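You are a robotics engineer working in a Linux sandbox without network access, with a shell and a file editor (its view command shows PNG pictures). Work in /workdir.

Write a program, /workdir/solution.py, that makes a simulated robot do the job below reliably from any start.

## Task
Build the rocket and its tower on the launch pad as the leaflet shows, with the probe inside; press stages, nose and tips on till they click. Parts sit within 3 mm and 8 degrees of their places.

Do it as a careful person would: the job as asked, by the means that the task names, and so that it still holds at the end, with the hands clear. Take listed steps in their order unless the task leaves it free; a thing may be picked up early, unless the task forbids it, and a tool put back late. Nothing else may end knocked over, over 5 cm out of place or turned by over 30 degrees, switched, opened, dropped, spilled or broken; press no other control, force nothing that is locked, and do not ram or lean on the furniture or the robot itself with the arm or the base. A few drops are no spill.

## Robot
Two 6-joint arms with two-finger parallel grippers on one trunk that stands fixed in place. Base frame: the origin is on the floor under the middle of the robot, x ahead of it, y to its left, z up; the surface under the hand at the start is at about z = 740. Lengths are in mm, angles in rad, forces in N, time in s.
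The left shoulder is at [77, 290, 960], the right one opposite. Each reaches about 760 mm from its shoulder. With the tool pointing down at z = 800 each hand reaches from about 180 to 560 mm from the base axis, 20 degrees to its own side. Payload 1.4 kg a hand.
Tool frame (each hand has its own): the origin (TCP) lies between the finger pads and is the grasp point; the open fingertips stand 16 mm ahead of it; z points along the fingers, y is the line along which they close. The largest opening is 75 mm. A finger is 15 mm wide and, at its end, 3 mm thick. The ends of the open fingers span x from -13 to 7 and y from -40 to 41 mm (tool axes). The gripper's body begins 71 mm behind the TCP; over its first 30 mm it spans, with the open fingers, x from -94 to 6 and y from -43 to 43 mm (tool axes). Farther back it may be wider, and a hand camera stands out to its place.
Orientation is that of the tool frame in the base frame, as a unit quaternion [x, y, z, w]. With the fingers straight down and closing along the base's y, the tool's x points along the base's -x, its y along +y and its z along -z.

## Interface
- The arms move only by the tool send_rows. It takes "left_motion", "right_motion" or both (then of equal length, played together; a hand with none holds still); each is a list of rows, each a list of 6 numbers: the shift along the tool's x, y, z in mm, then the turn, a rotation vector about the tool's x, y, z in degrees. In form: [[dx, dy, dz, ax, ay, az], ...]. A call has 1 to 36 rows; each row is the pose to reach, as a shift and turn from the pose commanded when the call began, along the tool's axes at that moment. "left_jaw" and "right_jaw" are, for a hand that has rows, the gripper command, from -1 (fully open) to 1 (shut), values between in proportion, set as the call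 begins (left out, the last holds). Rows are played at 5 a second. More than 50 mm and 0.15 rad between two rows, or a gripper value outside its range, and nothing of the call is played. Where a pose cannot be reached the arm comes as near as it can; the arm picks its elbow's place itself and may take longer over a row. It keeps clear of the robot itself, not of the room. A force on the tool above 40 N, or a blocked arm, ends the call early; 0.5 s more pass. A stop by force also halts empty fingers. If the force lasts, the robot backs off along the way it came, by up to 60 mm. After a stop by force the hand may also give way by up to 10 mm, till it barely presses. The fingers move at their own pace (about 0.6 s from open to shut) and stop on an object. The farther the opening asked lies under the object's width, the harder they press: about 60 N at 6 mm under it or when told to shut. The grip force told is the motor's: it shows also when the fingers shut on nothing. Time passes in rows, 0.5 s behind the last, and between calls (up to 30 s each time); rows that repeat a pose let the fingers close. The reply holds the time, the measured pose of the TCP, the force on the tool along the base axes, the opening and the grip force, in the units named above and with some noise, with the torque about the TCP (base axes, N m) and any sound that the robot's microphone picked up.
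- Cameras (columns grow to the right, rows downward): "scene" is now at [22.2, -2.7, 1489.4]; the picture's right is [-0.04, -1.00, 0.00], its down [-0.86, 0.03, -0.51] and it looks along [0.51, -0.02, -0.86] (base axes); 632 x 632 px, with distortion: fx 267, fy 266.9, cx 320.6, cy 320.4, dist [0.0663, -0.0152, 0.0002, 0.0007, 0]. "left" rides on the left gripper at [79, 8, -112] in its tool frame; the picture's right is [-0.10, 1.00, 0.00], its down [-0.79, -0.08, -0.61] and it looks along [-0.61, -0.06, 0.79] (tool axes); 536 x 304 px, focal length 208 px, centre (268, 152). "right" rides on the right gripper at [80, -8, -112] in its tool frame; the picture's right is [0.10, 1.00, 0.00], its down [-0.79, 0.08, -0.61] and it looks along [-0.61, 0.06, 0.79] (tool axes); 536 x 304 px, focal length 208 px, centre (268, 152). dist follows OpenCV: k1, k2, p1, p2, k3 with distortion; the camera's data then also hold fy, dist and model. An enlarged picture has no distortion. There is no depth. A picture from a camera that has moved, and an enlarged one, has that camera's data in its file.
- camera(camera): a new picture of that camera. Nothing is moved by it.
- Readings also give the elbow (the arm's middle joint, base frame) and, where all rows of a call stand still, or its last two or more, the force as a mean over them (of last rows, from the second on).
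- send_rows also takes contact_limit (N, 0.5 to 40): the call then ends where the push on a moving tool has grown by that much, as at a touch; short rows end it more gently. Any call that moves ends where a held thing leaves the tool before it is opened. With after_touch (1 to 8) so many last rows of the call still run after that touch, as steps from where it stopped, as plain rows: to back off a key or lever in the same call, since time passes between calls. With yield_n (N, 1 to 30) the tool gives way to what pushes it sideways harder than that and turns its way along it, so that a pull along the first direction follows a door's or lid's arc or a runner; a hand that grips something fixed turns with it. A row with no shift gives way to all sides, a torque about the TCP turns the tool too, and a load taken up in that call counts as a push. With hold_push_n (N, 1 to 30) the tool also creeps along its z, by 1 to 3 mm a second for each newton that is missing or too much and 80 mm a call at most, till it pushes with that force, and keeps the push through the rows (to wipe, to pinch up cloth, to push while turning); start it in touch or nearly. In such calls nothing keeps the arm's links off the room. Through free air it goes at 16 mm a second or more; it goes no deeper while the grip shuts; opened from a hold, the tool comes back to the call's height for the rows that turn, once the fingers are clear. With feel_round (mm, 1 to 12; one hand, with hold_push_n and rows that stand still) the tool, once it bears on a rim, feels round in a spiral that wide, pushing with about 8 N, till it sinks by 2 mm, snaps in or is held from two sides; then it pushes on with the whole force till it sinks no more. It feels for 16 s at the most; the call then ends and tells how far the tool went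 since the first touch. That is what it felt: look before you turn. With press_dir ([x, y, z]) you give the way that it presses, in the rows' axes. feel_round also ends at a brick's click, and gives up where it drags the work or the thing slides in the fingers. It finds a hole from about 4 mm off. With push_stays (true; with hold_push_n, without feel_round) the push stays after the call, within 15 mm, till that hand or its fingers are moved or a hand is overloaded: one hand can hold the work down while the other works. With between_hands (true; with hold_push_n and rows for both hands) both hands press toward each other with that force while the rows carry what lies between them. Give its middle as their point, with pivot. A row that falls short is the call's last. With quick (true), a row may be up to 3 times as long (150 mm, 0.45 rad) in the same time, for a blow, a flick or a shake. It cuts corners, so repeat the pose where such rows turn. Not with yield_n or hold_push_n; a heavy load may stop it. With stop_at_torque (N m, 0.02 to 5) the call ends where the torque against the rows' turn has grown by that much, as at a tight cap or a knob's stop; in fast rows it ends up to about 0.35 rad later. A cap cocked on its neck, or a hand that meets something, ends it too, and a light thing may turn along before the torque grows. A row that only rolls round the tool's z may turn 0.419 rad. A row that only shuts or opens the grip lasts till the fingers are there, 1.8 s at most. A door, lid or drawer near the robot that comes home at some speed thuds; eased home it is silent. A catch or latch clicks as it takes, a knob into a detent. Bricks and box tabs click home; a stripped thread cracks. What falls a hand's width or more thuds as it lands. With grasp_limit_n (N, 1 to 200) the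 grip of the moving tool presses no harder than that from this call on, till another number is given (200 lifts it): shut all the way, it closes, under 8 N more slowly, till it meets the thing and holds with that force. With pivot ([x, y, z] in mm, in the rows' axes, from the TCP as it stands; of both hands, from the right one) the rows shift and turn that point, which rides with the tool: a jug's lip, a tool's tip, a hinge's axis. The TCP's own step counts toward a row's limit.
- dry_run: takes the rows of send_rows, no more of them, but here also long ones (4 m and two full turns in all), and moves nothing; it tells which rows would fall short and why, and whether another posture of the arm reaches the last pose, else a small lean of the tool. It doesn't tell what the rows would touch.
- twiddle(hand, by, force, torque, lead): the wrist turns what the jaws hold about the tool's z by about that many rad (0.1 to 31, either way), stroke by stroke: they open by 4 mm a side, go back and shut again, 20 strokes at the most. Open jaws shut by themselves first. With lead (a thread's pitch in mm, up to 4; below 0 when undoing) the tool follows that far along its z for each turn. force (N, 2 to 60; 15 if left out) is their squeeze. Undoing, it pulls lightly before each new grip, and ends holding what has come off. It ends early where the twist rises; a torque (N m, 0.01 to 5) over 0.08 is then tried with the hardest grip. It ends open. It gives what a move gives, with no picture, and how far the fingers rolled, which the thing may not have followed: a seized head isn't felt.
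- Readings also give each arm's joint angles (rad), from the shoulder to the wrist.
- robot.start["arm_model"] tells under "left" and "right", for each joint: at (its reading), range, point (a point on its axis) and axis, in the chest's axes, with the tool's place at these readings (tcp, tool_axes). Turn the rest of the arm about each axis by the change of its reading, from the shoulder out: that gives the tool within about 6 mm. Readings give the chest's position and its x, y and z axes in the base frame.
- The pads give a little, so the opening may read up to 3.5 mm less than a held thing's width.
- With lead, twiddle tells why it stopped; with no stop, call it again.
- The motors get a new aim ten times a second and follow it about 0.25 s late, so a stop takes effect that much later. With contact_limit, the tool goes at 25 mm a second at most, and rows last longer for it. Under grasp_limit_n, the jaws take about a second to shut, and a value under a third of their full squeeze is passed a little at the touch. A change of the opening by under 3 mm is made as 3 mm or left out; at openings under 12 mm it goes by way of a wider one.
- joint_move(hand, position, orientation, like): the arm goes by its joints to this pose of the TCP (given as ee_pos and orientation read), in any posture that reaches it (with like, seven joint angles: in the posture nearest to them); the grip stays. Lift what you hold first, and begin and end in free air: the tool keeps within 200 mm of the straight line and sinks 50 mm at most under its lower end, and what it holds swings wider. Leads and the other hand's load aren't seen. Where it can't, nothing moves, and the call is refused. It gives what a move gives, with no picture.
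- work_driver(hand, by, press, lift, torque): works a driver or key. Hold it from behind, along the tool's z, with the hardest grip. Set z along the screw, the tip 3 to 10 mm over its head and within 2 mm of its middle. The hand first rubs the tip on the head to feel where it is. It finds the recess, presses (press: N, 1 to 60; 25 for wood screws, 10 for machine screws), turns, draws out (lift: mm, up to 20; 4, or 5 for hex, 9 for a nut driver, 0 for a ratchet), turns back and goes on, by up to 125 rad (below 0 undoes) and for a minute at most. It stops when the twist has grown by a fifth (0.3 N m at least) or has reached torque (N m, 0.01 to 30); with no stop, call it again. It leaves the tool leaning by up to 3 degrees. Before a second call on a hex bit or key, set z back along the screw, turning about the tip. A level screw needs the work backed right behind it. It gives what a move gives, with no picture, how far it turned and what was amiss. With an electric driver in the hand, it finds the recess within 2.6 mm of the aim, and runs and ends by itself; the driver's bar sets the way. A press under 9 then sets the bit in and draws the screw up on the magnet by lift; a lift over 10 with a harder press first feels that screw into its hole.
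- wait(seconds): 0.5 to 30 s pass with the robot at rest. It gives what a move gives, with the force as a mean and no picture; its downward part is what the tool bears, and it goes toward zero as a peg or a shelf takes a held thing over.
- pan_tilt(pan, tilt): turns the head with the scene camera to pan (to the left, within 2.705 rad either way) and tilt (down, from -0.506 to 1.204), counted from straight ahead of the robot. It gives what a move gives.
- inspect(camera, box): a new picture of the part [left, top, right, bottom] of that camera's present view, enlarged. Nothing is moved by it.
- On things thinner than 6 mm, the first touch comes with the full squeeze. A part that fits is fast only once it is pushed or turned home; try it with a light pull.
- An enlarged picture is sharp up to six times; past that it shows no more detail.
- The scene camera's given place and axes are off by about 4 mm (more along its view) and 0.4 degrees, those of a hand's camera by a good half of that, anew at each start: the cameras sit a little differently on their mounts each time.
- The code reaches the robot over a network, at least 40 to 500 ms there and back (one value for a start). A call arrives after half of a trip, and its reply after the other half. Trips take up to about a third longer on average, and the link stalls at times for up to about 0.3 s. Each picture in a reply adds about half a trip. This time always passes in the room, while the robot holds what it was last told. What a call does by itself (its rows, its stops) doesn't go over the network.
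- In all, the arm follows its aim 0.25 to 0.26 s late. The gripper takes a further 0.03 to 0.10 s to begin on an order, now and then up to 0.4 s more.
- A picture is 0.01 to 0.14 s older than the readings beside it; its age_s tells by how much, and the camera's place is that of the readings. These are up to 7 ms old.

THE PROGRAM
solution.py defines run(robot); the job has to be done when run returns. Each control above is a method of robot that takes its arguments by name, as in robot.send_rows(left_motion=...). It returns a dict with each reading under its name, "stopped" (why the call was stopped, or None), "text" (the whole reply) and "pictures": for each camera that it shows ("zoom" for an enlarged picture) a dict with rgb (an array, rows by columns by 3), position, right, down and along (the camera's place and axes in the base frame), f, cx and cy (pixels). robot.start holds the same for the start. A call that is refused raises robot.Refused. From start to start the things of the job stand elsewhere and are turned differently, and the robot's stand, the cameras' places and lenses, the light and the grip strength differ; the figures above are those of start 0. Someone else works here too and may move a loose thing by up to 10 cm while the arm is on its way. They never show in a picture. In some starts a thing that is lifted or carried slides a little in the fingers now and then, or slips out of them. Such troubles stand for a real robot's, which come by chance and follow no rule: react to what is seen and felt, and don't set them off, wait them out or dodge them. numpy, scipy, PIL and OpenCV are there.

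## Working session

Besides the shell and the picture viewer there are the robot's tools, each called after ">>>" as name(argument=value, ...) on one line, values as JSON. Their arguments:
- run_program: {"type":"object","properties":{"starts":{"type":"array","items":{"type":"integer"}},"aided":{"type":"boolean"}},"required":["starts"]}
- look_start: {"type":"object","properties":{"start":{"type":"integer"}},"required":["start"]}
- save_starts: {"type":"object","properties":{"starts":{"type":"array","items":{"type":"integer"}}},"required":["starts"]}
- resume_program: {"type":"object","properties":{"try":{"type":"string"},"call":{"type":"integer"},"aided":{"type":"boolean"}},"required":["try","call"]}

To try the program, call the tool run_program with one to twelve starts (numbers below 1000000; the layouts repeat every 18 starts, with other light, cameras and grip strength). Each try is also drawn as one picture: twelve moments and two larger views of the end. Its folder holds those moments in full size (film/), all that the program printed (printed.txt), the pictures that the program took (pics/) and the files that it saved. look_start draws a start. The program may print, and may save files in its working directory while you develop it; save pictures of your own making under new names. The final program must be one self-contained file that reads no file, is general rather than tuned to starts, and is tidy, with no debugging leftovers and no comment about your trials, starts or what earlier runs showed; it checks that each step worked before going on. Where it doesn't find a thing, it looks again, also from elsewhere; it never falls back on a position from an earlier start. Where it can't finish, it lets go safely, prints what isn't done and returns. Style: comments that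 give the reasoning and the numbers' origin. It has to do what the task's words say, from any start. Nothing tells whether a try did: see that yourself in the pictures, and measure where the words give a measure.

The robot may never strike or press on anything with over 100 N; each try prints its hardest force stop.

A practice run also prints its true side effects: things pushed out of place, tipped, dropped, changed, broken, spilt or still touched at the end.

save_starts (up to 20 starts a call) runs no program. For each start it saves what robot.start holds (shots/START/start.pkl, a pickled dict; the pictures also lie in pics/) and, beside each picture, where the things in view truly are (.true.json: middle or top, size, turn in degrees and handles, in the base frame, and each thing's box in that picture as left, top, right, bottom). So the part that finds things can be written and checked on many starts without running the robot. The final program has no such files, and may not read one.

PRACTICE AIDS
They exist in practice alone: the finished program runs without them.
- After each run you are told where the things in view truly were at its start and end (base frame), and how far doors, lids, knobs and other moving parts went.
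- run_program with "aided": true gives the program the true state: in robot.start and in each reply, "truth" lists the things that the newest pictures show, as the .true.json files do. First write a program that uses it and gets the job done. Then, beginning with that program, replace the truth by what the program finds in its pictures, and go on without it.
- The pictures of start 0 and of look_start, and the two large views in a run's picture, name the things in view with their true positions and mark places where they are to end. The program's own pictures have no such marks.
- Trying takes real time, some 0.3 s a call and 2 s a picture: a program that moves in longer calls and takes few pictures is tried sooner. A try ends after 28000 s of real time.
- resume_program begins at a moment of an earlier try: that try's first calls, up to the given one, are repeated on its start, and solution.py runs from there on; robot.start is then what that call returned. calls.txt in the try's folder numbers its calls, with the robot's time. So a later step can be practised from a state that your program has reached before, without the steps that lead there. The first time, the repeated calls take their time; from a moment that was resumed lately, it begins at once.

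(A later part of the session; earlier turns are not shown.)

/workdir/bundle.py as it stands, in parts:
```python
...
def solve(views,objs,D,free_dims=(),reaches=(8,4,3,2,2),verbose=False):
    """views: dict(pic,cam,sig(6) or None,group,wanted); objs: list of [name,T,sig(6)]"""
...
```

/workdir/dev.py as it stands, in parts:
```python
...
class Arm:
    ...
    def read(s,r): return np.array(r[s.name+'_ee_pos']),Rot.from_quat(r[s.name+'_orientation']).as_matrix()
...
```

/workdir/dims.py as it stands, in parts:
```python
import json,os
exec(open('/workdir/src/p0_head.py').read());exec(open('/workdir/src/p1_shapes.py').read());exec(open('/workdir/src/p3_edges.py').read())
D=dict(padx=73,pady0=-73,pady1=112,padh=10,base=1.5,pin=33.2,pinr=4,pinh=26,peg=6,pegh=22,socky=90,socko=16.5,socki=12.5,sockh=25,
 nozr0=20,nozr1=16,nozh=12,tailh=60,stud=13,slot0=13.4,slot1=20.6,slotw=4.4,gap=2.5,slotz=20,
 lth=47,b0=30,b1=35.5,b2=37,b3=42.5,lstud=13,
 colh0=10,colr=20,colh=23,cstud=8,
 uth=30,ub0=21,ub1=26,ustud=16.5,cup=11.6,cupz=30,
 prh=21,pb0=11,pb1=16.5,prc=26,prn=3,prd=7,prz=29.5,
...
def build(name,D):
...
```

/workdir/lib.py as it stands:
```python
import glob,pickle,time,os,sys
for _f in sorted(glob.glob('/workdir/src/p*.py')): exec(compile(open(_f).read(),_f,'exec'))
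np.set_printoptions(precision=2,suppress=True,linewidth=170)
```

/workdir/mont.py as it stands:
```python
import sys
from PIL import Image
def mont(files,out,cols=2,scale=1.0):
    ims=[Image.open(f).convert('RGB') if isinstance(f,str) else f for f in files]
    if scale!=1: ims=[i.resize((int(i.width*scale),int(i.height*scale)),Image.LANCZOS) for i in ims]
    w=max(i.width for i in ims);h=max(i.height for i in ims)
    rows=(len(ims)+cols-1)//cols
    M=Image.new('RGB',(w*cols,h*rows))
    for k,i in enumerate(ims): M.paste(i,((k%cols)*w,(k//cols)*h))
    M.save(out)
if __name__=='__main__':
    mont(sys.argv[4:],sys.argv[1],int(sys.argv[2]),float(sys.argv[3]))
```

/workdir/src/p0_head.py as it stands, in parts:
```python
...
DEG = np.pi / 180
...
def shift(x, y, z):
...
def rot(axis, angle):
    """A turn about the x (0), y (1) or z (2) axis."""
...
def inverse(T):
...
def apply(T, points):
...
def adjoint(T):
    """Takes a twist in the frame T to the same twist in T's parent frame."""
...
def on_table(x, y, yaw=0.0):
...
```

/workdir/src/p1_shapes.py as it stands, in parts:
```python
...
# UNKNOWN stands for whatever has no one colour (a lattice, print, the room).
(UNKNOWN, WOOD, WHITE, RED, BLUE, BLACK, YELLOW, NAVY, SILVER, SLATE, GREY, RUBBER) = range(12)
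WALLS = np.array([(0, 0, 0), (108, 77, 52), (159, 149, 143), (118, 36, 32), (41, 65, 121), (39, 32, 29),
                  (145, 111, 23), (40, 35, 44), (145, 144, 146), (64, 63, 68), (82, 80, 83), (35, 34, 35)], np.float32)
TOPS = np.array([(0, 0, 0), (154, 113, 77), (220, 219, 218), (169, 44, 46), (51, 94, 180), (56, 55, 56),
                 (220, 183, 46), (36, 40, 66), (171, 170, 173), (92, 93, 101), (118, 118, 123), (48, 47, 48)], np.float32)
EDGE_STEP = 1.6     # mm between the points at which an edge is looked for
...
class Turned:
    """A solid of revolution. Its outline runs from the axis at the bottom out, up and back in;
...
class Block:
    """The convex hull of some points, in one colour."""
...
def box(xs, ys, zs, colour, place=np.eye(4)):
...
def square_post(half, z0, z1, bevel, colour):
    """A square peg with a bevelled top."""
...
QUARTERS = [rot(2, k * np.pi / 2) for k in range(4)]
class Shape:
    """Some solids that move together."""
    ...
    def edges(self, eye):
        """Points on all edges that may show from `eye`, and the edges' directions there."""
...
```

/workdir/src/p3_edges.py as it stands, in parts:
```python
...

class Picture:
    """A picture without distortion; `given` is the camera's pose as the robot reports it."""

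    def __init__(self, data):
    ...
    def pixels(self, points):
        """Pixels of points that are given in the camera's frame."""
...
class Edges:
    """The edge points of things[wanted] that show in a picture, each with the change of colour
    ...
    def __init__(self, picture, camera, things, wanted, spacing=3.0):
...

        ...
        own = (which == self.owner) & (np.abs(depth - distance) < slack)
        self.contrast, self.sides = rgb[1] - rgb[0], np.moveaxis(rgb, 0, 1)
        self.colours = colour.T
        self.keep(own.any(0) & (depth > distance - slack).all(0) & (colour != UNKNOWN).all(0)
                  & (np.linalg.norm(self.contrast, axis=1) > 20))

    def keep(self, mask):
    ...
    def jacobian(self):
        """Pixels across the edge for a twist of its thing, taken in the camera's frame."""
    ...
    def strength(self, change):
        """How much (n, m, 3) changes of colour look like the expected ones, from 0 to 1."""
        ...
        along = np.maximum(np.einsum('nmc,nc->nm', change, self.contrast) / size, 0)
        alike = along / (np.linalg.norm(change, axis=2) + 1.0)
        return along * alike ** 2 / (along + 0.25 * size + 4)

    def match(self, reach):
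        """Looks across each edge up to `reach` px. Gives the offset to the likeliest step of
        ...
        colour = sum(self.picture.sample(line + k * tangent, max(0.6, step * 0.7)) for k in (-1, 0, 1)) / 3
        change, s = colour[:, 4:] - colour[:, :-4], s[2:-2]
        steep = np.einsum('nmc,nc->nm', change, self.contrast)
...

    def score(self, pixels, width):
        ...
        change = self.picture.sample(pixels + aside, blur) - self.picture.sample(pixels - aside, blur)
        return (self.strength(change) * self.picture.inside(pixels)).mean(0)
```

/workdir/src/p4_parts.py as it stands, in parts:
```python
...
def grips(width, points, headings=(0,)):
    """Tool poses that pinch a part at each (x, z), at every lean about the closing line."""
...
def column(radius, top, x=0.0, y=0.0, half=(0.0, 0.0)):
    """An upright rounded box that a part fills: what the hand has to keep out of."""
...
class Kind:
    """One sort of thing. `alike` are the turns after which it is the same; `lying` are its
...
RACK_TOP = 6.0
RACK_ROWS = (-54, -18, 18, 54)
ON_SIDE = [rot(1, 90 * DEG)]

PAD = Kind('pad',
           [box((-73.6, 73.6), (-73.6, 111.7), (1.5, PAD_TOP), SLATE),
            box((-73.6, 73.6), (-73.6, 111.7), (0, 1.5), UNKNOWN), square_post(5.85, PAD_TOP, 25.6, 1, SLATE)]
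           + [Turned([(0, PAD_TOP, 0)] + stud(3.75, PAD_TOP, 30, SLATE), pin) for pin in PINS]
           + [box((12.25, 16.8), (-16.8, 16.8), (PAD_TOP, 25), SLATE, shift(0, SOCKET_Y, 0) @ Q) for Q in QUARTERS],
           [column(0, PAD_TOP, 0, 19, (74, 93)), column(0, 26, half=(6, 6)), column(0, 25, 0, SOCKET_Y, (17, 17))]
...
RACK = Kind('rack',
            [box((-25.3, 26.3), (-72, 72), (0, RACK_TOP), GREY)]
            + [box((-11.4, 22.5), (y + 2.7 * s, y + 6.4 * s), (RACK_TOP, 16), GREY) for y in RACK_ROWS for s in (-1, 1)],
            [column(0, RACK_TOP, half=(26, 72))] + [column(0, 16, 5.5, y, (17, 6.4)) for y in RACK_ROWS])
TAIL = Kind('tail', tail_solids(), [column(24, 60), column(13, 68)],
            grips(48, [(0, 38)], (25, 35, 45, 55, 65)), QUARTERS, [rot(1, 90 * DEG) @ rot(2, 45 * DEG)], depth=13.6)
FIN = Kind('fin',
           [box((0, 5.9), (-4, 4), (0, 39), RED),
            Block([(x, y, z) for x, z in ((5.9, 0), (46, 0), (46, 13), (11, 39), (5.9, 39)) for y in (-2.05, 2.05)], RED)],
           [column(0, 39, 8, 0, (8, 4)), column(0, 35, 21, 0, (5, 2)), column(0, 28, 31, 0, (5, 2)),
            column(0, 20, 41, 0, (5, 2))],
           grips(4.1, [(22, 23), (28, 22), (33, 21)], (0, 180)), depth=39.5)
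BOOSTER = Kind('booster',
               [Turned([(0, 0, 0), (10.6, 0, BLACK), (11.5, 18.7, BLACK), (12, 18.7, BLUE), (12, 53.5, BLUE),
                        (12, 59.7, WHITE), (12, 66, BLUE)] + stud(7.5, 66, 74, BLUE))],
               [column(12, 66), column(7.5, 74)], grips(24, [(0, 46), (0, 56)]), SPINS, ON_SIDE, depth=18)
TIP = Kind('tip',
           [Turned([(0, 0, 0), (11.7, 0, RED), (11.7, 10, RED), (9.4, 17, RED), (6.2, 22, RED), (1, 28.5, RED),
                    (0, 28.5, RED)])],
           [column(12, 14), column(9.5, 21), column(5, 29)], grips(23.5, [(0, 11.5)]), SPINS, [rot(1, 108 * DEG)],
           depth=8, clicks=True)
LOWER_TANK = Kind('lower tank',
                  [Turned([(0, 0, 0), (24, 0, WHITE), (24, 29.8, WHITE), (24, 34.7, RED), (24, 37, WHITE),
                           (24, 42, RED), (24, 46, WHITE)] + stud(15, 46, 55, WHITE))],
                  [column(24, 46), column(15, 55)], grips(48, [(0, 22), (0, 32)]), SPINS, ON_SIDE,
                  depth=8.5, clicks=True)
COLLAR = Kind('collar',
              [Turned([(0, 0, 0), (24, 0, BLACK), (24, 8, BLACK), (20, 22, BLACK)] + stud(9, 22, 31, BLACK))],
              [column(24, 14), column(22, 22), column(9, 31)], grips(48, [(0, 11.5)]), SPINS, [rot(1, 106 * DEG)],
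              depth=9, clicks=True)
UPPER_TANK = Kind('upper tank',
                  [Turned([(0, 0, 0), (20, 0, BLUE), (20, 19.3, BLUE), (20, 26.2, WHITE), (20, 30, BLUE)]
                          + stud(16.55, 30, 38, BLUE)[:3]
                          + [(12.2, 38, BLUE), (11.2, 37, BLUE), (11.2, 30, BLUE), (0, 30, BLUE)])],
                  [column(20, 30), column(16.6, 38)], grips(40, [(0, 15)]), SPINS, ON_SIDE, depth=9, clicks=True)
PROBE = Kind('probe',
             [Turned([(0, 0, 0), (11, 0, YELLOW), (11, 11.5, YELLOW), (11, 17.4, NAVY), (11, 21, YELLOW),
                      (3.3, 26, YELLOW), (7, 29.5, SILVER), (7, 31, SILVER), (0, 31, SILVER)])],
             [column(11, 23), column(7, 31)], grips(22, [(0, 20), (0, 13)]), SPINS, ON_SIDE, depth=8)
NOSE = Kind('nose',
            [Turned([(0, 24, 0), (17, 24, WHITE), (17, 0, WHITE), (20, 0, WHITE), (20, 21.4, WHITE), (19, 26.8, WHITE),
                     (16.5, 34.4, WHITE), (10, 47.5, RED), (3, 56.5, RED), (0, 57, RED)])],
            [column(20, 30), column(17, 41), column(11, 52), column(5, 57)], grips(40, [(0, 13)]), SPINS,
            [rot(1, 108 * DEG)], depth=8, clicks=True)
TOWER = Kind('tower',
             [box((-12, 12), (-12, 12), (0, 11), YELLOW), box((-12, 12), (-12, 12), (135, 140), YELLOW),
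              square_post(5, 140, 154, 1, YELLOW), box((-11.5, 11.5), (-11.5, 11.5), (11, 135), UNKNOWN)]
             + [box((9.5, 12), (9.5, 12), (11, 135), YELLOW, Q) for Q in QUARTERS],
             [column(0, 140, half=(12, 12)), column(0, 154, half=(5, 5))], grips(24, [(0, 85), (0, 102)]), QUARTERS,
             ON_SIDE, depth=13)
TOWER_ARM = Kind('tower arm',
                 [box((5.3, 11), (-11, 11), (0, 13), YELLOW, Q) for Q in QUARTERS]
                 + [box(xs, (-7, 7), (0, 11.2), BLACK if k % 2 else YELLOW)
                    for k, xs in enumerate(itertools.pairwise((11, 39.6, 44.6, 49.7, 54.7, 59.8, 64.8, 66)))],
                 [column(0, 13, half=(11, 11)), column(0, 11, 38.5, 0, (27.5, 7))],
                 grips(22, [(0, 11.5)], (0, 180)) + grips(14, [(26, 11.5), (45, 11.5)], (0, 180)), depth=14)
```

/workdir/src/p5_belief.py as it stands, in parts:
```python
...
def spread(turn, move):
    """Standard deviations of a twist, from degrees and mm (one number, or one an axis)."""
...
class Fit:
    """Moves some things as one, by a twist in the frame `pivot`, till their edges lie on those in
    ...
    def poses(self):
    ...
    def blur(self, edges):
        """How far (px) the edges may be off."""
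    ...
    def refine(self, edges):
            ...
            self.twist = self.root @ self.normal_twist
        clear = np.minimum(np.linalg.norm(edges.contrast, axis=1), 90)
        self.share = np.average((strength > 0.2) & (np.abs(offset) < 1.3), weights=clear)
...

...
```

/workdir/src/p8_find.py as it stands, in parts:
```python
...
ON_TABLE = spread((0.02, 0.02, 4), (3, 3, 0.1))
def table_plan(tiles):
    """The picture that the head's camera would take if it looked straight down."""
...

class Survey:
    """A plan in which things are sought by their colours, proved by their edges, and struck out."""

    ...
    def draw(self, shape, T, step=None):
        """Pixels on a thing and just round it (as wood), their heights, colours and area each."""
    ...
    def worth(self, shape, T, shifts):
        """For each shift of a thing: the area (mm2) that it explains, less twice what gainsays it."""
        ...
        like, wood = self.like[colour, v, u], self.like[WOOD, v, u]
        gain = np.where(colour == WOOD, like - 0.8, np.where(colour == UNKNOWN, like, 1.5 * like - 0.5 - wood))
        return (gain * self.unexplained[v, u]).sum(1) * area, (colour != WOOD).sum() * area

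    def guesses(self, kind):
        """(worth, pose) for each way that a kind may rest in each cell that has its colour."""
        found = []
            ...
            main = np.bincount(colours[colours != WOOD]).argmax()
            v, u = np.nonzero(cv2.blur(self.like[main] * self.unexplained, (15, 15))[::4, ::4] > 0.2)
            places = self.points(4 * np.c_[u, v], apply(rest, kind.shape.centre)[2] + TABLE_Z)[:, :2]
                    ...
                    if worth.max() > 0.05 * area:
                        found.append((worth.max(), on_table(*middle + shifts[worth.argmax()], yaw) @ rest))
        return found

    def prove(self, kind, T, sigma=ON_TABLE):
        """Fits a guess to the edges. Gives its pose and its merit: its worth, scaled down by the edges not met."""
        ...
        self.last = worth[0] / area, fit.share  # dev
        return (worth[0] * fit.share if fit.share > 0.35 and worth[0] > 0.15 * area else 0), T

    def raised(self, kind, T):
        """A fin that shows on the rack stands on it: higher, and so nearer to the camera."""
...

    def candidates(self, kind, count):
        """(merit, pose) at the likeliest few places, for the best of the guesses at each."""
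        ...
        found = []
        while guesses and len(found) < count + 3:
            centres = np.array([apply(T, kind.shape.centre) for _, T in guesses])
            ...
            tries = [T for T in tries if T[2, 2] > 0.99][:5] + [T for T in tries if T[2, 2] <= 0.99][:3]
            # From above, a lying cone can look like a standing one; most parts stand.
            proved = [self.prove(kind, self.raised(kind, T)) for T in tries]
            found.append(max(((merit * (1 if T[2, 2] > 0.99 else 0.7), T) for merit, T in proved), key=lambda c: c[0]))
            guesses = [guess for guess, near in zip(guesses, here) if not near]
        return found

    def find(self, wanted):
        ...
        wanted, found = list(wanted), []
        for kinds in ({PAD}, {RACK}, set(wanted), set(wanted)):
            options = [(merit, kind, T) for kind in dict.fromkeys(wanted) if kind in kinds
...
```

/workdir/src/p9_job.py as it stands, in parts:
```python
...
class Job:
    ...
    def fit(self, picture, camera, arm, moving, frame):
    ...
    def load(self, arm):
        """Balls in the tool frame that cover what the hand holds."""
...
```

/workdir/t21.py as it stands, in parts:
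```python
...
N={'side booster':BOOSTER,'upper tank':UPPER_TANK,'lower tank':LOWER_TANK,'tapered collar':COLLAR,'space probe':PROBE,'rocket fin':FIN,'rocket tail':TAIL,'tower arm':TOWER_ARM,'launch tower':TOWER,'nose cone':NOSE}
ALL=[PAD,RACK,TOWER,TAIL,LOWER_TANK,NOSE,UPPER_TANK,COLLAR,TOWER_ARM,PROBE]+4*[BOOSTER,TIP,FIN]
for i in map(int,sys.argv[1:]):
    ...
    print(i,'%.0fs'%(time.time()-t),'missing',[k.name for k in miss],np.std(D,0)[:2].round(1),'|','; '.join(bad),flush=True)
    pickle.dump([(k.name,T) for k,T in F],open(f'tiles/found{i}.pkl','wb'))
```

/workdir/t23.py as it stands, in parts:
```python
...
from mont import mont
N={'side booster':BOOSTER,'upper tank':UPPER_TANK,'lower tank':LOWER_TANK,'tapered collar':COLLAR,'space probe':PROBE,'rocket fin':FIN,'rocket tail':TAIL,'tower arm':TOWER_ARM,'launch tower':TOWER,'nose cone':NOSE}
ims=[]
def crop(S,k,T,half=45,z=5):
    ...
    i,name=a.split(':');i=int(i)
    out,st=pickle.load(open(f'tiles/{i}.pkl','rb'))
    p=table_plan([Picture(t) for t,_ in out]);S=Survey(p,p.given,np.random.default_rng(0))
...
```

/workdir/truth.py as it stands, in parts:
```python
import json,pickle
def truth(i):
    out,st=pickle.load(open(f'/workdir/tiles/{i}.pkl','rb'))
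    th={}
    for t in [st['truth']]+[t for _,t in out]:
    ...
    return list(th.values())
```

```bash
cd /workdir && sed -n 50,80p dims.py; cat > t24.py <<'EOF'
from lib import *
from truth import truth
from scipy.spatial import cKDTree
from t23 import crop,mont
def nose(d): return [Turned([(0,45,0),(12,40,UNKNOWN),(d['ri'],20,UNKNOWN),(d['ri'],0,UNKNOWN),(20,0,WHITE),(20,d['z0'],WHITE),(d['r1'],26,WHITE),(d['r2'],d['zr'],WHITE),(d['r3'],42,RED),(d['r4'],49,RED),(d['r5'],54,RED),(d['r6'],56.8,RED),(0,57,RED)])]
def tower(d): return [box((-12,12),(-12,12),(0,d['b']),YELLOW),box((-d['w'],d['w']),(-d['w'],d['w']),(d['t0'],d['t1']),YELLOW),square_post(d['p'],d['t1'],154,1,YELLOW),box((.4-d['o'],d['o']-.4),(.4-d['o'],d['o']-.4),(d['b'],d['t0']),UNKNOWN)]+[box((d['o']-2.5,d['o']),(d['o']-2.5,d['o']),(d['b'],d['t0']),YELLOW,Q) for Q in QUARTERS]
def tip(d): return [Turned([(0,0,0),(12,0,RED),(12,d['z0'],RED),(d['r1'],15,RED),(d['r2'],20,RED),(d['r3'],25,RED),(1,d['h'],RED),(0,d['h'],RED)])]
J={'nose':(nose,dict(ri=17,z0=17,r1=19.2,r2=17.1,zr=34.4,r3=13.7,r4=9.5,r5=5.5,r6=1.5),'nose cone'),
   'tower':(tower,dict(b=11,w=12,t0=135,t1=140,p=5,o=11.3),'launch tower'),
   'tip':(tip,dict(z0=8,r1=10.5,r2=7.8,r3=4,h=28.5),None)}
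name=sys.argv[1];build,D,tn=J[name];rng=np.random.default_rng(0)
obs=[]
for i in range(18):
    if i in (4,7) and tn or (name=='nose' and i==8): continue
    out,st=pickle.load(open(f'tiles/{i}.pkl','rb'))
    p=table_plan([Picture(t) for t,_ in out]);F=pickle.load(open(f'tiles/found{i}.pkl','rb'));tr=truth(i)
    lt=[T for n,T in F if n=='booster'];off=np.median([T[:2,3]-min((x['centre'][:2] for x in tr if x['name']=='side booster'),key=lambda c:np.linalg.norm(c-T[:2,3])) for T in lt],0)
    if tn:
        x=[x for x in tr if x['name']==tn][0];Ts=[]
        if name=='tower': Ts=[on_table(*x['centre'][:2]+off,x['yaw']*DEG)]
        else:
            S=Survey(p,p.given,rng);g=[(w,T) for w,T in S.guesses(NOSE) if np.linalg.norm(apply(T,NOSE.shape.centre)-x['centre'])<25 and T[2,2]<.5]
            T=max(g,key=lambda a:a[0])[1];c=apply(T,(0,0,28.5));Ts=[shift(*c[:2],758)@rot(2,np.arctan2(T[1,2],T[0,2]))@rot(1,x['tilt']*DEG)@shift(0,0,-28.5)]
    else: Ts=[T for n,T in F if n==name and T[2,2]>.99]
    for T in Ts:
        c=p.pixels(apply(inverse(p.given),apply(T,(0,0,60 if name=='tower' else 20)))).astype(int);a=np.maximum(c-130,0)
        q=Picture(dict(rgb=p.rgb[a[1]:c[1]+130,a[0]:c[0]+130].copy(),f=p.f,cx=p.centre[0]+.5-a[0],cy=p.centre[1]+.5-a[1],position=p.given[:3,3],right=(0,-1,0),down=(-1,0,0),along=(0,0,-1)))
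        obs.append([q,T])
keys=list(D)
for it in range(7):
    sh=Shape(build(D));pert=[Shape(build({**D,k:D[k]+.15})) for k in keys];H=np.eye(len(keys))/1.5**2;g=np.zeros(len(keys));shares=[]
    for o in obs:
        p,T=o;pivot=shift(*apply(T,sh.centre));sig=spread((.02,.02,4 if it<2 else 1),(4,4,.1))*(1 if it<2 else .4)
        f=Fit(p,p.given,[(sh,T)],[0],pivot,np.diag(sig**2),rng);o[1]=T=f.poses()[0];shares.append(f.share)
        E=Edges(p,p.given,[(sh,T)],[0],1.5);off,st=E.match(2.5);w=st*(st>.1)/(1+(off/.8)**2)**2
        Jp=(E.jacobian()@adjoint(inverse(p.given)@pivot))[:,[2,3,4]];eye=apply(inverse(T),p.given[:3,3]);Jd=[]
        base=sh.edges(eye)[0]
        for s in pert:
            pts=s.edges(eye)[0];m=pts[E.index] if len(pts)==len(base) else pts[cKDTree(pts).query(E.points)[1]]
            Jd.append(((p.pixels(apply(inverse(p.given)@T,m))-E.pixel)*E.normal).sum(1)/.15)
        Jd=np.array(Jd).T;A=np.linalg.inv(Jp.T@(Jp*w[:,None])+np.eye(3)*1e-2);B=Jd.T@(Jp*w[:,None])
        H+=Jd.T@(Jd*w[:,None])-B@A@B.T;g+=Jd.T@(w*off)-B@A@(Jp.T@(w*off))
    d=np.linalg.solve(H,g)
    for k,v in zip(keys,d): D[k]=round(D[k]+float(np.clip(v*1.3,-1,1)),2)
print(D,np.sqrt(np.diag(np.linalg.inv(H))),np.array(shares))
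ims=[]
for p,T in obs[:4]:
    S=type('S',(),dict(plan=p,camera=p.given,things=[],pixels=staticmethod(lambda x:p.pixels(apply(inverse(p.given),x)))));ims.append(crop(S,type('K',(),dict(shape=sh)),T,*((90,2) if name=='tower' else (45,4))))
mont(ims,f'tmp/{name}.png',4,1)
EOF
export OMP_NUM_THREADS=1; (python3 t24.py nose & (python3 t24.py tower; python3 t24.py tip); wait); python3 mont.py tmp/m.png 1 1 tmp/nose.png tmp/tower.png
```

```text
        S=[box((-12,12),(-12,12),(0,d.tb),YELLOW),box((-12,12),(-12,12),(d.tt0,d.tt1),YELLOW),square_post(d.tp,d.tt1,154,1,YELLOW),box((-11.5,11.5),(-11.5,11.5),(d.tb,d.tt0),UNKNOWN)]+[box((12-d.tpost,12),(12-d.tpost,12),(d.tb,d.tt0),YELLOW,Q) for Q in QUARTERS]
    if name=='arm':
        S=[box((d.ahole,d.ah),(-d.ah,d.ah),(0,13),YELLOW,Q) for Q in QUARTERS]
        xs=[d.ah]+[d.as0+k*d.asp+j*d.asw for k in range(3) for j in(0,1)]+[66]
        S+=[box(xs[k:k+2],(-d.ab,d.ab),(0,d.abh),BLACK if k%2 else YELLOW) for k in range(7)]
    return Shape(S)
def overlay(pic,cam,things,wanted=None,scale=1,E=None):
    if E is None: E=Edges(pic,cam,things,range(len(things)) if wanted is None else wanted)
    im=cv2.resize(pic.rgb.astype('u1'),None,fx=scale,fy=scale,interpolation=cv2.INTER_CUBIC)
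    off,st=E.match(2.5) if len(E.pixel) else ([],[])
    for p,o,s in zip(E.pixel,off,st):
        cv2.circle(im,tuple(np.round(((p+.5)*scale-.5)*4).astype(int)),4,(0,255,0) if s>.2 and abs(o)<1.2 else (255,0,255),-1,cv2.LINE_AA,2)
    return im
{'b': 11.09, 'w': 12.01, 't0': 135.86, 't1': 139.97, 'p': 5.07, 'o': 12.0} [1.44 0.06 0.31 0.14 0.06 0.06] [0.49 0.63 0.52 0.59 0.51 0.46 0.49 0.68 0.58 0.51 0.59 0.31 0.48 0.5  0.45 0.52]
{'z0': 6.7, 'r1': 10.38, 'r2': 7.74, 'r3': 3.74, 'h': 28.38} [0.82 0.03 0.04 0.22 0.2 ] [0.99 0.97 0.95 0.82 0.97 0.97 0.99 0.96 0.94 1.   0.8  0.9  0.99 1.   0.95 0.99 0.97 0.97 1.   0.89 0.85 0.99 0.8  0.75 0.69 1.   0.85 0.97 1.   0.9  0.96 0.88 0.88
 0.78 0.69 1.   0.95 0.8  0.53 0.94 0.84 0.8  0.79 1.   0.89 1.   0.95 0.89 0.65 0.96 0.89 0.66 0.74 1.   0.9  0.75 0.9  1.   0.84 0.75 0.68 0.96 0.8  0.75]
{'ri': 20.07, 'z0': 17.0, 'r1': 19.03, 'r2': 16.76, 'zr': 34.03, 'r3': 11.81, 'r4': 8.84, 'r5': 4.38, 'r6': 2.2} [0.14 0.   0.16 0.15 0.11 0.36 0.59 0.63 0.46] [0.72 0.78 0.71 0.75 0.83 0.99 0.88 0.73 0.71 0.72 0.84 0.84 0.88 0.93 0.92]
```

View /workdir/tmp/m.png

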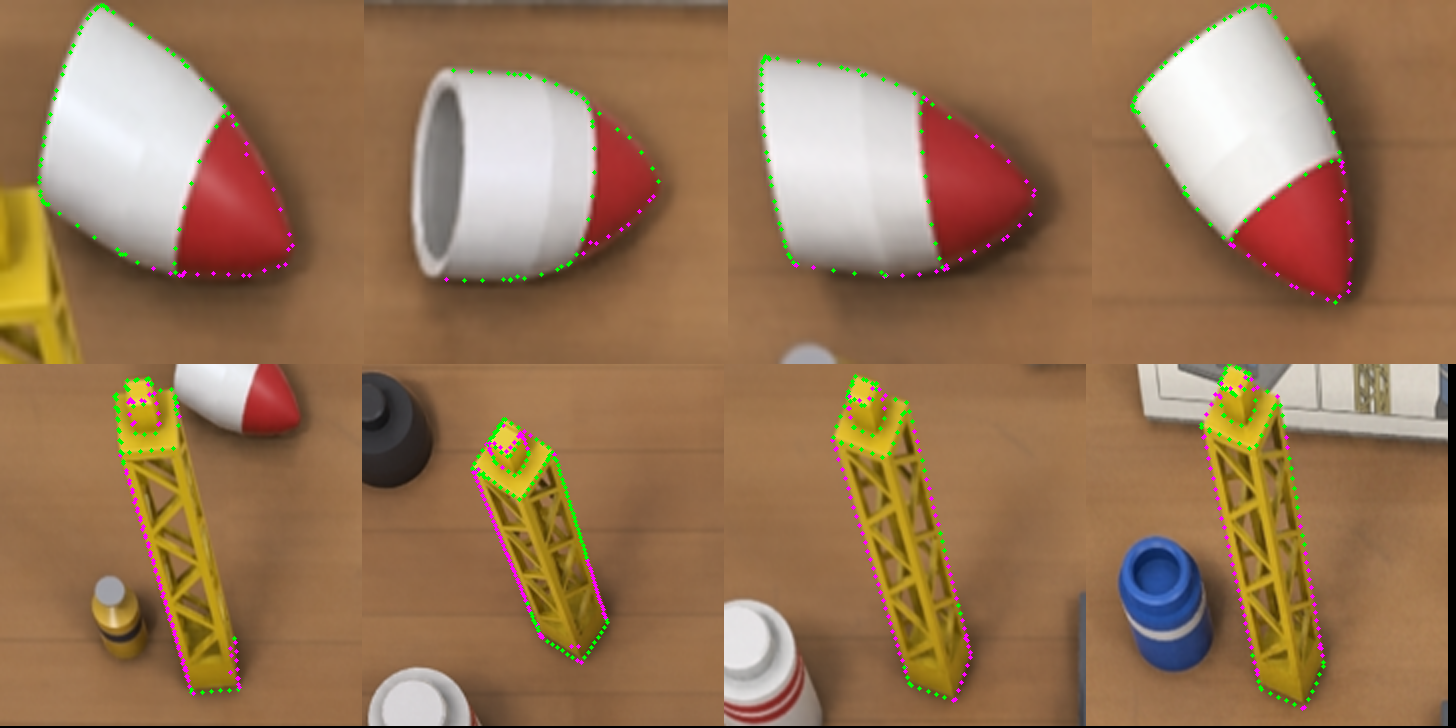

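```bash
cd /workdir && python3 - <<'EOF'
s=open('src/p3_edges.py').read()
s=s.replace('''        self.contrast, self.sides = rgb[1] - rgb[0], np.moveaxis(rgb, 0, 1)
        self.colours = colour.T
        self.keep(own.any(0) & (depth > distance - slack).all(0) & (colour != UNKNOWN).all(0)
                  & (np.linalg.norm(self.contrast, axis=1) > 20))
''','''        # Either side may be lit more or less than expected, so a change of hue counts more than one of brightness.
        values, vectors = np.linalg.eigh(np.eye(3) + np.einsum('kni,knj->nij', rgb, rgb) / WHITEN ** 2)
        self.whiten = vectors / np.sqrt(values)[:, None]
        self.contrast = np.einsum('nc,ncd->nd', rgb[1] - rgb[0], self.whiten)
        self.keep(own.any(0) & (depth > distance - slack).all(0) & (colour != UNKNOWN).all(0)
                  & (np.linalg.norm(rgb[1] - rgb[0], axis=1) > 20))
''')
s=s.replace('''        alike = along / (np.linalg.norm(change, axis=2) + 1.0)
        return along * alike ** 2 / (along + 0.25 * size + 4)''','''        alike = along / (np.linalg.norm(change, axis=2) + 0.5)
        return along * alike ** 2 / (along + 0.25 * size + 2)''')
s=s.replace("change, s = colour[:, 4:] - colour[:, :-4], s[2:-2]","change, s = (colour[:, 4:] - colour[:, :-4]) @ self.whiten, s[2:-2]")
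s=s.replace("return (self.strength(change) * self.picture","return (self.strength(change @ self.whiten) * self.picture")
s=s.replace("class Picture:","WHITEN = float(__import__('os').environ.get('WH', 100))\n\nclass Picture:")
open('src/p3_edges.py','w').write(s)
s=open('src/p5_belief.py').read()
s=s.replace("clear = np.minimum(np.linalg.norm(edges.contrast, axis=1), 90)","clear = np.minimum(np.linalg.norm(edges.contrast, axis=1), 50)")
open('src/p5_belief.py','w').write(s)
s=open('src/p4_parts.py').read()
a=s.index("            [Turned([(0, 24, 0), (17, 24, WHITE)");b=s.index("            [column(20, 30), column(17, 41)")
s=s[:a]+'''            [Turned([(0, 34, 0), (13.5, 34, UNKNOWN), (17, 21, UNKNOWN), (17, 0, GREY), (20, 0, WHITE), (20, 22, WHITE),
                     (16.9, 34.1, WHITE), (13, 42.5, RED), (8.5, 49.5, RED), (2, 56.5, RED), (0, 57, RED)])],
'''+s[b:]
s=s.replace("[rot(1, 108 * DEG)], depth=8, clicks=True)\nTOWER","[rot(1, 104.5 * DEG), rot(1, 114 * DEG)], depth=8, clicks=True)\nTOWER")
s=s.replace('''[Turned([(0, 0, 0), (11.7, 0, RED), (11.7, 10, RED), (9.4, 17, RED), (6.2, 22, RED), (1, 28.5, RED),
                    (0, 28.5, RED)])]''','''[Turned([(0, 0, 0), (12, 0, RED), (12, 7.5, RED), (10.4, 15, RED), (7.7, 20, RED), (3.8, 25, RED),
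                    (1, 28.3, RED), (0, 28.3, RED)])]''').replace("grips(23.5, [(0, 11.5)])","grips(24, [(0, 11.5)])")
open('src/p4_parts.py','w').write(s)
EOF
cat > t25.py <<'EOF'
# share at true poses and at wrong ones, for the whitening
from lib import *
from truth import truth
N={'side booster':BOOSTER,'upper tank':UPPER_TANK,'lower tank':LOWER_TANK,'tapered collar':COLLAR,'space probe':PROBE,'rocket fin':FIN,'rocket tail':TAIL,'tower arm':TOWER_ARM,'launch tower':TOWER,'nose cone':NOSE}
R={};rng=np.random.default_rng(0)
for i in (0,1,2,3,5,6,9,10,12,15,16):
    p=Picture(dict(rgb=np.zeros((2,2,3)),f=1,cx=0,cy=0,position=(0,0,0),right=(1,0,0),down=(0,1,0),along=(0,0,1)))
    out,st=pickle.load(open(f'tiles/{i}.pkl','rb'));p=table_plan([Picture(t) for t,_ in out]);F=pickle.load(open(f'tiles/found{i}.pkl','rb'));tr=truth(i)
    off=np.median([T[:2,3]-min((x['centre'][:2] for x in tr if x['name']=='side booster'),key=lambda c:np.linalg.norm(c-T[:2,3])) for n,T in F if n=='booster'],0)
    fins=[x for x in tr if x['name']=='rocket fin']
    th=[(RACK,on_table(*np.mean([x['centre'][:2] for x in fins],0)+off,fins[0]['yaw']*DEG)),(PAD,dict(F)['pad'])]
    th+=[(N[x['name']],on_table(*x['centre'][:2]+off,x['yaw']*DEG)@shift(-N[x['name']].shape.centre[0],0,6 if x in fins else 0)) for x in tr if x['name'] in N and x['name']!='nose cone']
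    th+=[(TIP,T) for n,T in F if n=='tip' and T[2,2]>.99]
    things=[(k.shape,T) for k,T in th]
    for j,(k,T) in enumerate(th):
        f=Fit(p,p.given,things,[j],shift(*apply(T,k.shape.centre)),np.diag(spread((.02,.02,1),(3,3,.1))**2),rng);things[j]=(k.shape,f.poses()[j])
        T2=shift(16,12,0)@T@rot(2,.5);t2=list(things);t2[j]=(k.shape,T2)
        g=Fit(p,p.given,t2,[j],shift(*apply(T2,k.shape.centre)),np.diag(spread((.02,.02,1),(2,2,.1))**2),rng)
        R.setdefault(k.name,[]).append((f.share,g.share))
print(os.environ['WH'],' '.join('%s %.2f/%.2f|%.2f'%(n[:7],np.mean(v,0)[0],np.min(v,0)[0],np.mean(v,0)[1]) for n,v in R.items()))
EOF
export OMP_NUM_THREADS=1; (WH=10000 python3 t25.py; WH=120 python3 t25.py) & (WH=60 python3 t25.py; WH=30 python3 t25.py); wait
```

```text
60 rack 0.76/0.57|0.07 pad 0.72/0.39|0.04 tail 0.85/0.56|0.19 fin 0.88/0.73|0.02 probe 0.77/0.68|0.01 booster 0.93/0.78|0.01 tower 0.86/0.75|0.27 tower a 0.79/0.64|0.03 lower t 0.85/0.79|0.14 collar 0.95/0.86|0.06 upper t 0.85/0.80|0.07 tip 1.00/0.96|0.00
10000 rack 0.75/0.63|0.09 pad 0.59/0.47|0.07 tail 0.82/0.70|0.20 fin 0.66/0.43|0.05 probe 0.81/0.76|0.02 booster 0.91/0.76|0.02 tower 0.49/0.38|0.08 tower a 0.76/0.62|0.06 lower t 0.81/0.77|0.18 collar 0.95/0.89|0.12 upper t 0.90/0.88|0.11 tip 0.92/0.61|0.02
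30 rack 0.64/0.43|0.06 pad 0.85/0.50|0.04 tail 0.81/0.38|0.19 fin 0.87/0.72|0.02 probe 0.77/0.69|0.03 booster 0.93/0.78|0.01 tower 0.86/0.75|0.28 tower a 0.71/0.58|0.03 lower t 0.84/0.80|0.12 collar 0.92/0.85|0.04 upper t 0.85/0.79|0.07 tip 1.00/0.96|0.00
120 rack 0.79/0.64|0.07 pad 0.70/0.57|0.05 tail 0.84/0.63|0.19 fin 0.85/0.50|0.02 probe 0.75/0.65|0.01 booster 0.94/0.82|0.01 tower 0.79/0.56|0.20 tower a 0.77/0.60|0.04 lower t 0.83/0.79|0.15 collar 0.95/0.88|0.09 upper t 0.91/0.88|0.07 tip 0.99/0.90|0.00
```

```bash
cd /workdir && python3 - <<'EOF'
s=open('src/p3_edges.py').read()
s=s.replace("WHITEN = float(__import__('os').environ.get('WH', 100))\n\n","").replace("/ WHITEN ** 2","/ 85 ** 2")
open('src/p3_edges.py','w').write(s)
s=open('src/p1_shapes.py').read()
s=s.replace("SLATE, GREY, RUBBER) = range(12)","SLATE, GREY, RUBBER, GOLD) = range(13)")
s=s.replace("(82, 80, 83), (35, 34, 35)], np.float32)","(82, 80, 83), (35, 34, 35),\n                  (135, 98, 31)], np.float32)").replace("(118, 118, 123), (48, 47, 48)], np.float32)","(118, 118, 123), (48, 47, 48),\n                 (205, 163, 74)], np.float32)")
open('src/p1_shapes.py','w').write(s)
s=open('src/p4_parts.py').read()
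a=s.index("PROBE = Kind");b=s.index("NOSE = Kind")
s=s[:a]+s[a:b].replace("YELLOW","GOLD")+s[b:]
open('src/p4_parts.py','w').write(s)
s=open('src/p8_find.py').read()
s=s.replace("[::4, ::4] > 0.2)","[::4, ::4] > 0.12)")
s=s.replace("found.append((worth.max(), on_table","found.append((worth.max() / area * liking(rest), on_table")
s=s.replace('''"""(worth, pose) for each way''','''"""(worth for its area, pose) for each way''')
s=s.replace("while guesses and len(found) < count + 3:","while guesses and len(found) < count + 4:")
s=s.replace('''            # From above, a lying cone can look like a standing one; most parts stand.
            proved = [self.prove(kind, self.raised(kind, T)) for T in tries]
            found.append(max(((merit * (1 if T[2, 2] > 0.99 else 0.7), T) for merit, T in proved), key=lambda c: c[0]))
''','''            found.append(max((self.prove(kind, self.raised(kind, T)) for T in tries), key=lambda option: option[0]))
''')
s=s.replace("return (worth[0] * fit.share if fit.share > 0.35 and worth[0] > 0.15 * area else 0), T","return worth[0] * fit.share ** 2 * liking(T) * (fit.share > 0.4 and worth[0] > 0.15 * area), T")
s=s.replace('''class Survey:''','''def liking(T):
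    """From above, a lying cone can look like a standing one; most parts stand."""
    return 1.0 if T[2, 2] > 0.99 else 0.75


class Survey:''')
open('src/p8_find.py','w').write(s)
EOF
export OMP_NUM_THREADS=1; (python3 t21.py 0 1 2 3 5 6 8 > tmp/a.txt 2>&1 & python3 t21.py 9 10 11 12 13 15 16 17 > tmp/b.txt 2>&1; wait); cat tmp/a.txt tmp/b.txt
```

```text
0 45s missing [] [2.2 2. ] | pad [510. -73.] -0.4 q0.95/0.81; probe q0.27/0.81; fin q0.31/0.77; fin yaw14 q0.32/0.58
1 48s missing [] [0.9 1.9] | pad [462. -79.] -0.0 q0.97/0.80; rack flip q0.46/0.72; tail yaw14 q0.84/0.80; fin q0.32/0.89; probe q0.19/0.82
2 50s missing [] [1.8 2.6] | pad [544. -25.] -0.1 q0.79/0.57; tower yaw5 q0.91/0.90; probe q0.26/0.88; fin yaw-19 q0.38/0.54
3 55s missing ['probe'] [1.8 3.2] | pad [513. -72.] 0.0 q0.76/0.72; fin q0.34/0.91; fin yaw-25 q0.32/0.55
5 40s missing [] [1.5 1.9] | pad [ 558. -120.] 0.1 q0.93/0.81; tip REST q0.78/0.69; probe q0.19/0.83; fin yaw-13 q0.32/0.59
6 44s missing [] [0.8 2.9] | pad [516.  35.] -0.1 q0.92/0.87; rack q0.24/0.60; tower yaw5 q0.45/0.88; fin q0.34/0.88; probe q0.26/0.83; fin yaw32 q0.23/0.47
8 55s missing [] [0.6 0.4] | pad [463. -71.] 0.1 q0.96/0.88; probe q0.20/0.85
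9 42s missing [] [1.7 0.7] | pad [556.  25.] -0.4 q0.93/0.56; probe q0.20/0.78; fin q0.25/0.79; fin q0.35/0.78
10 48s missing ['fin'] [0.9 1. ] | pad [512.  24.] -0.0 q0.90/0.71; probe q0.31/0.81; fin q0.34/0.83; fin q0.21/0.89; fin q0.17/0.82
11 51s missing ['rack', 'fin', 'fin', 'fin', 'fin'] [1.8 3.1] | pad [567. -24.] -0.7 q0.87/0.42; probe q0.27/0.83
12 50s missing [] [1.4 2.5] | pad [514. -16.] -0.1 q0.92/0.64; rack flip q0.49/0.72; tail yaw10 q0.91/0.72; probe q0.22/0.80
13 36s missing ['tip', 'tip'] [1.3 1.1] | pad [565.  28.] -0.3 q0.90/0.78; probe q0.21/0.75
15 51s missing ['probe'] [3.1 1.7] | pad [557. -19.] -0.8 q0.95/0.74
16 57s missing ['probe'] [2.5 3.1] | pad [463. -80.] 0.4 q0.93/0.55; rack flip q0.48/0.69; fin q0.20/0.78; fin q0.33/0.84
17 36s missing ['booster', 'tip'] [3.7 0.9] | pad [567.  31.] 0.0 q0.92/0.68; tower yaw-5 q0.91/0.90; probe q0.29/0.84; fin q0.32/0.64
```

```bash
cd /workdir && python3 - <<'EOF'
s=open('src/p8_find.py').read()
s=s.replace("1.5 * like - 0.5 - wood))","like - (1 - like) * (0.5 + wood)))")
open('src/p8_find.py','w').write(s)
EOF
cat > t26.py <<'EOF'
from lib import *
from truth import truth
from t23 import crop,mont
ims=[]
for i in (11,6,10):
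    out,st=pickle.load(open(f'tiles/{i}.pkl','rb'));p=table_plan([Picture(t) for t,_ in out]);S=Survey(p,p.given,np.random.default_rng(0))
    fins=[x for x in truth(i) if x['name']=='rocket fin'];T=on_table(*np.mean([x['centre'][:2] for x in fins],0),fins[0]['yaw']*DEG)
    m,T=S.prove(RACK,T,2*ON_TABLE);print(S.last);ims.append(crop(S,RACK,T,80,3))
    px,z,col,_=S.draw(RACK.shape,T,1);px=px[col==GREY].astype(int);v=p.rgb[px[:,1],px[:,0]];v=v[v[:,0]<1.4*v[:,1]];o=np.argsort(v.sum(1));n=len(v)
    print(*[np.median(v[o[int(a*n):int(b*n)]],0).round().astype(int) for a,b in ((0,.1),(.2,.3),(.45,.55),(.7,.8),(.9,1))])
    T=dict(pickle.load(open(f'tiles/found{i}.pkl','rb')))['pad']
    px,z,col,_=S.draw(PAD.shape,T,1);px=px[col==SLATE].astype(int);v=p.rgb[px[:,1],px[:,0]];o=np.argsort(v.sum(1));n=len(v)
    print('pad',*[np.median(v[o[int(a*n):int(b*n)]],0).round().astype(int) for a,b in ((0,.1),(.2,.3),(.45,.55),(.7,.8),(.9,1))])
mont(ims,'tmp/m.png',3,1)
EOF
python3 t26.py
```

```text
(np.float64(0.4777495592160333), np.float64(0.6294017676671088))
[56 50 52] [69 66 69] [83 79 83] [100  96 101] [117 113 118]
pad [56 55 58] [89 89 96] [ 93  93 100] [ 95  95 102] [ 99  98 105]
(np.float64(0.3284783815082751), np.float64(0.5799690965491765))
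[39 36 37] [58 53 55] [74 69 72] [90 85 90] [107 103 109]
pad [57 53 57] [91 90 98] [ 94  94 101] [ 96  96 103] [100  99 106]
(np.float64(0.4707964051444575), np.float64(0.5963459119685679))
[44 41 43] [60 58 61] [75 74 78] [90 89 93] [105 105 110]
pad [55 53 57] [87 89 97] [ 91  93 101] [ 94  96 104] [ 98 100 107]
```

View /workdir/tmp/m.png

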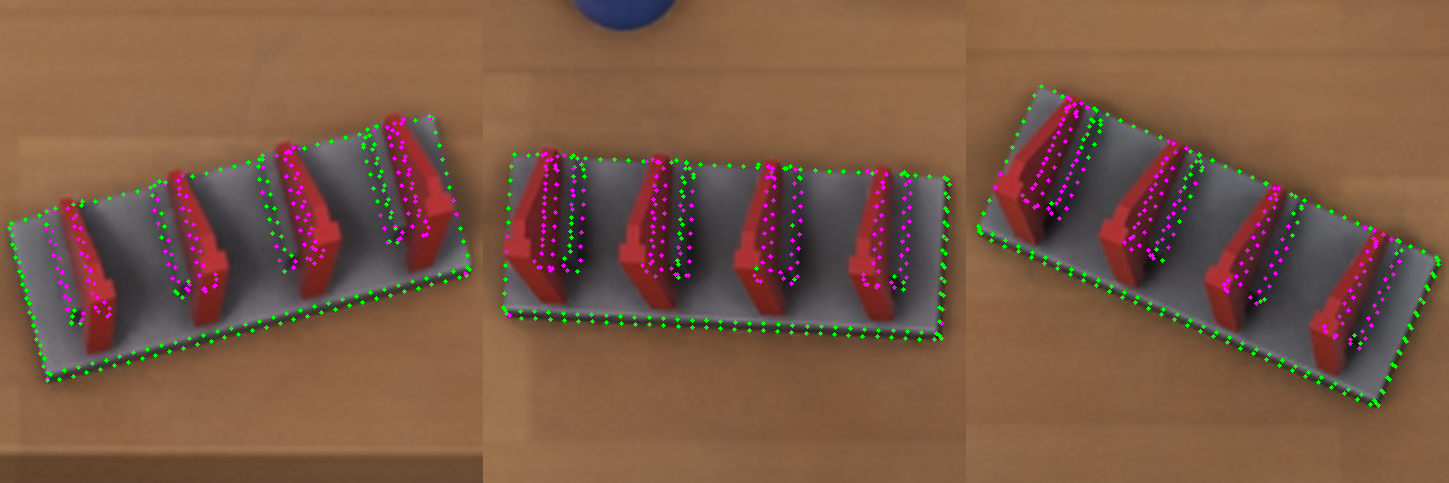

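```bash
cd /workdir && python3 - <<'EOF'
s=open('src/p1_shapes.py').read()
s=s.replace("(82, 80, 83)","(62, 60, 63)").replace("(118, 118, 123)","(108, 106, 112)")
open('src/p1_shapes.py','w').write(s)
s=open('src/p8_find.py').read()
a=s.index("    def raised(");b=s.index("    def candidates(")
s=s[:a]+s[b:]
s=s.replace("self.prove(kind, self.raised(kind, T))","self.prove(kind, T)")
s=s.replace("for kinds in ({PAD}, {RACK}, set(wanted), set(wanted)):","for kinds in ({PAD}, set(wanted), set(wanted)):")
s=s.replace("fit.share > 0.4 and","fit.share > 0.35 and")
s+='''

def rack_with(fins):
    """The rack as one thing with the fins that stand in it at these poses."""
    return Kind('rack', RACK.shape.solids + [Block(apply(T, solid.points), RED) for T in fins for solid in FIN.shape.solids],
                RACK.columns)
'''
open('src/p8_find.py','w').write(s)
s=open('src/p4_parts.py').read()
s=s.replace("ON_SIDE = [","RACK_SLOTS = [shift(-23, y, RACK_TOP) for y in RACK_ROWS]\nON_SIDE = [")
open('src/p4_parts.py','w').write(s)
s=open('t21.py').read()
s=s.replace("ALL=[PAD,RACK,","RACK=rack_with(RACK_SLOTS)\nALL=[PAD,RACK,").replace("4*[BOOSTER,TIP,FIN]","4*[BOOSTER,TIP]")
open('t21.py','w').write(s)
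EOF
export OMP_NUM_THREADS=1; python3 -m cProfile -s cumtime t21.py 11 | head -45 | cut -c1-150
```

```text
11 56s missing [] [1.8 3.1] | pad [567. -25.] -0.8 q0.93/0.43
         13145812 function calls (13125375 primitive calls) in 56.669 seconds

   Ordered by: cumulative time

   ncalls  tottime  percall  cumtime  percall filename:lineno(function)
    398/1    0.003    0.000   56.671   56.671 {built-in method builtins.exec}
        1    0.002    0.002   56.671   56.671 t21.py:1(<module>)
        1    0.001    0.001   55.183   55.183 p8_find.py:146(find)
       13    0.010    0.001   54.867    4.221 p8_find.py:133(candidates)
       13    0.296    0.023   47.658    3.666 p8_find.py:102(guesses)
    30493   16.894    0.001   46.960    0.002 p8_find.py:92(worth)
    30534    0.934    0.000   24.852    0.001 p8_find.py:71(draw)
    31138    1.771    0.000   20.100    0.001 p3_edges.py:39(cast)
    31144    1.085    0.000   17.495    0.001 p1_shapes.py:150(hit)
   144483    3.726    0.000    8.740    0.000 p1_shapes.py:105(hit)
   713198    7.914    0.000    7.914    0.000 {method 'reduce' of 'numpy.ufunc' objects}
    40839    5.216    0.000    7.670    0.000 p1_shapes.py:57(hit)
      214    0.005    0.000    7.294    0.034 p8_find.py:124(prove)
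6807/1452    0.003    0.000    7.162    0.005 {built-in method builtins.max}
      258    0.001    0.000    7.160    0.028 p8_find.py:142(<genexpr>)
      214    0.007    0.000    7.027    0.033 p5_belief.py:84(__init__)
      195    0.529    0.003    4.958    0.025 p5_belief.py:114(search)
    64212    0.048    0.000    4.151    0.000 fromnumeric.py:51(_wrapfunc)
    31385    0.056    0.000    4.124    0.000 fromnumeric.py:2241(clip)
    31385    0.024    0.000    4.032    0.000 {method 'clip' of 'numpy.ndarray' objects}
    31385    4.009    0.000    4.009    0.000 _methods.py:98(_clip)
      435    0.284    0.001    2.945    0.007 p3_edges.py:134(score)
   216927    0.087    0.000    2.862    0.000 {method 'min' of 'numpy.ndarray' objects}
   216990    0.053    0.000    2.775    0.000 _methods.py:45(_amin)
   208912    0.084    0.000    2.386    0.000 {method 'max' of 'numpy.ndarray' objects}
   125007    0.598    0.000    2.315    0.000 _linalg.py:2623(norm)
   208975    0.050    0.000    2.302    0.000 _methods.py:41(_amax)
      604    0.006    0.000    1.743    0.003 p5_belief.py:102(edges)
   119116    0.503    0.000    1.709    0.000 p0_head.py:62(unit)
      604    0.072    0.000    1.706    0.003 p3_edges.py:61(__init__)
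    31161    0.210    0.000    1.340    0.000 p3_edges.py:25(rays)
    76906    0.884    0.000    1.165    0.000 _index_tricks_impl.py:344(__getitem__)
     1291    0.165    0.000    1.094    0.001 p3_edges.py:110(strength)
    30534    0.210    0.000    0.996    0.000 _function_base_impl.py:5134(meshgrid)
       57    0.002    0.000    0.938    0.016 __init__.py:1(<module>)
     3438    0.007    0.000    0.902    0.000 p3_edges.py:31(sample)
    34516    0.893    0.000    0.893    0.000 p3_edges.py:21(pixels)
   140433    0.857    0.000    0.884    0.000 p0_head.py:42(apply)
     2517    0.262    0.000    0.883    0.000 p3_edges.py:28(inside)
```

```bash
cd /workdir && python3 - <<'EOF'
s=open('src/p8_find.py').read()
s=s.replace("""            v, u = np.nonzero(cv2.blur(self.like[main] * self.unexplained, (15, 15))[::4, ::4] > 0.12)
""","""            coloured = (self.like[main] > np.maximum(self.like[WOOD], 0.5)) * self.unexplained
            v, u = np.nonzero(cv2.blur(coloured, (15, 15))[::4, ::4] > 0.18)
""")
open('src/p8_find.py','w').write(s)
EOF
export OMP_NUM_THREADS=1; (python3 t21.py 0 1 2 3 5 6 8 > tmp/a.txt 2>&1 & python3 t21.py 9 10 11 12 13 15 16 17 > tmp/b.txt 2>&1; wait); cat tmp/a.txt tmp/b.txt
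```

```text
0 20s missing [] [1.5 1.3] | pad [510. -73.] -0.4 q1.00/0.81
1 22s missing [] [0.8 2.1] | pad [462. -79.] -0.0 q1.03/0.80
2 23s missing [] [1.7 2.4] | pad [544. -25.] -0.1 q0.84/0.57; tower yaw5 q0.97/0.88
3 22s missing [] [1.5 2.6] | pad [513. -72.] 0.0 q0.83/0.73
5 18s missing [] [1.4 1.7] | pad [ 558. -120.] 0.1 q0.99/0.81; tip REST q0.83/0.69
6 21s missing [] [0.7 0.6] | pad [516.  35.] -0.1 q0.98/0.87
8 23s missing [] [1.1 0.6] | pad [463. -71.] 0.1 q1.02/0.88
9 21s missing [] [1.9 0.7] | pad [556.  25.] -0.4 q0.98/0.56
10 23s missing [] [1.  1.1] | pad [512.  24.] -0.0 q0.96/0.71
11 34s missing [] [1.8 3.1] | pad [567. -24.] -0.6 q0.97/0.42
12 23s missing [] [1.5 2.9] | pad [514. -17.] -0.1 q0.96/0.66
13 18s missing ['tip', 'tip'] [1.3 1.3] | pad [565.  29.] -0.2 q0.95/0.73
15 22s missing [] [3.4 1.8] | pad [557. -19.] -0.8 q1.01/0.74
16 22s missing [] [2.4 3.3] | pad [463. -80.] 0.4 q0.99/0.55
17 17s missing ['booster', 'tip'] [2.1 1. ] | pad [567.  31.] 0.0 q0.97/0.68; tower yaw-5 q0.97/0.89
```

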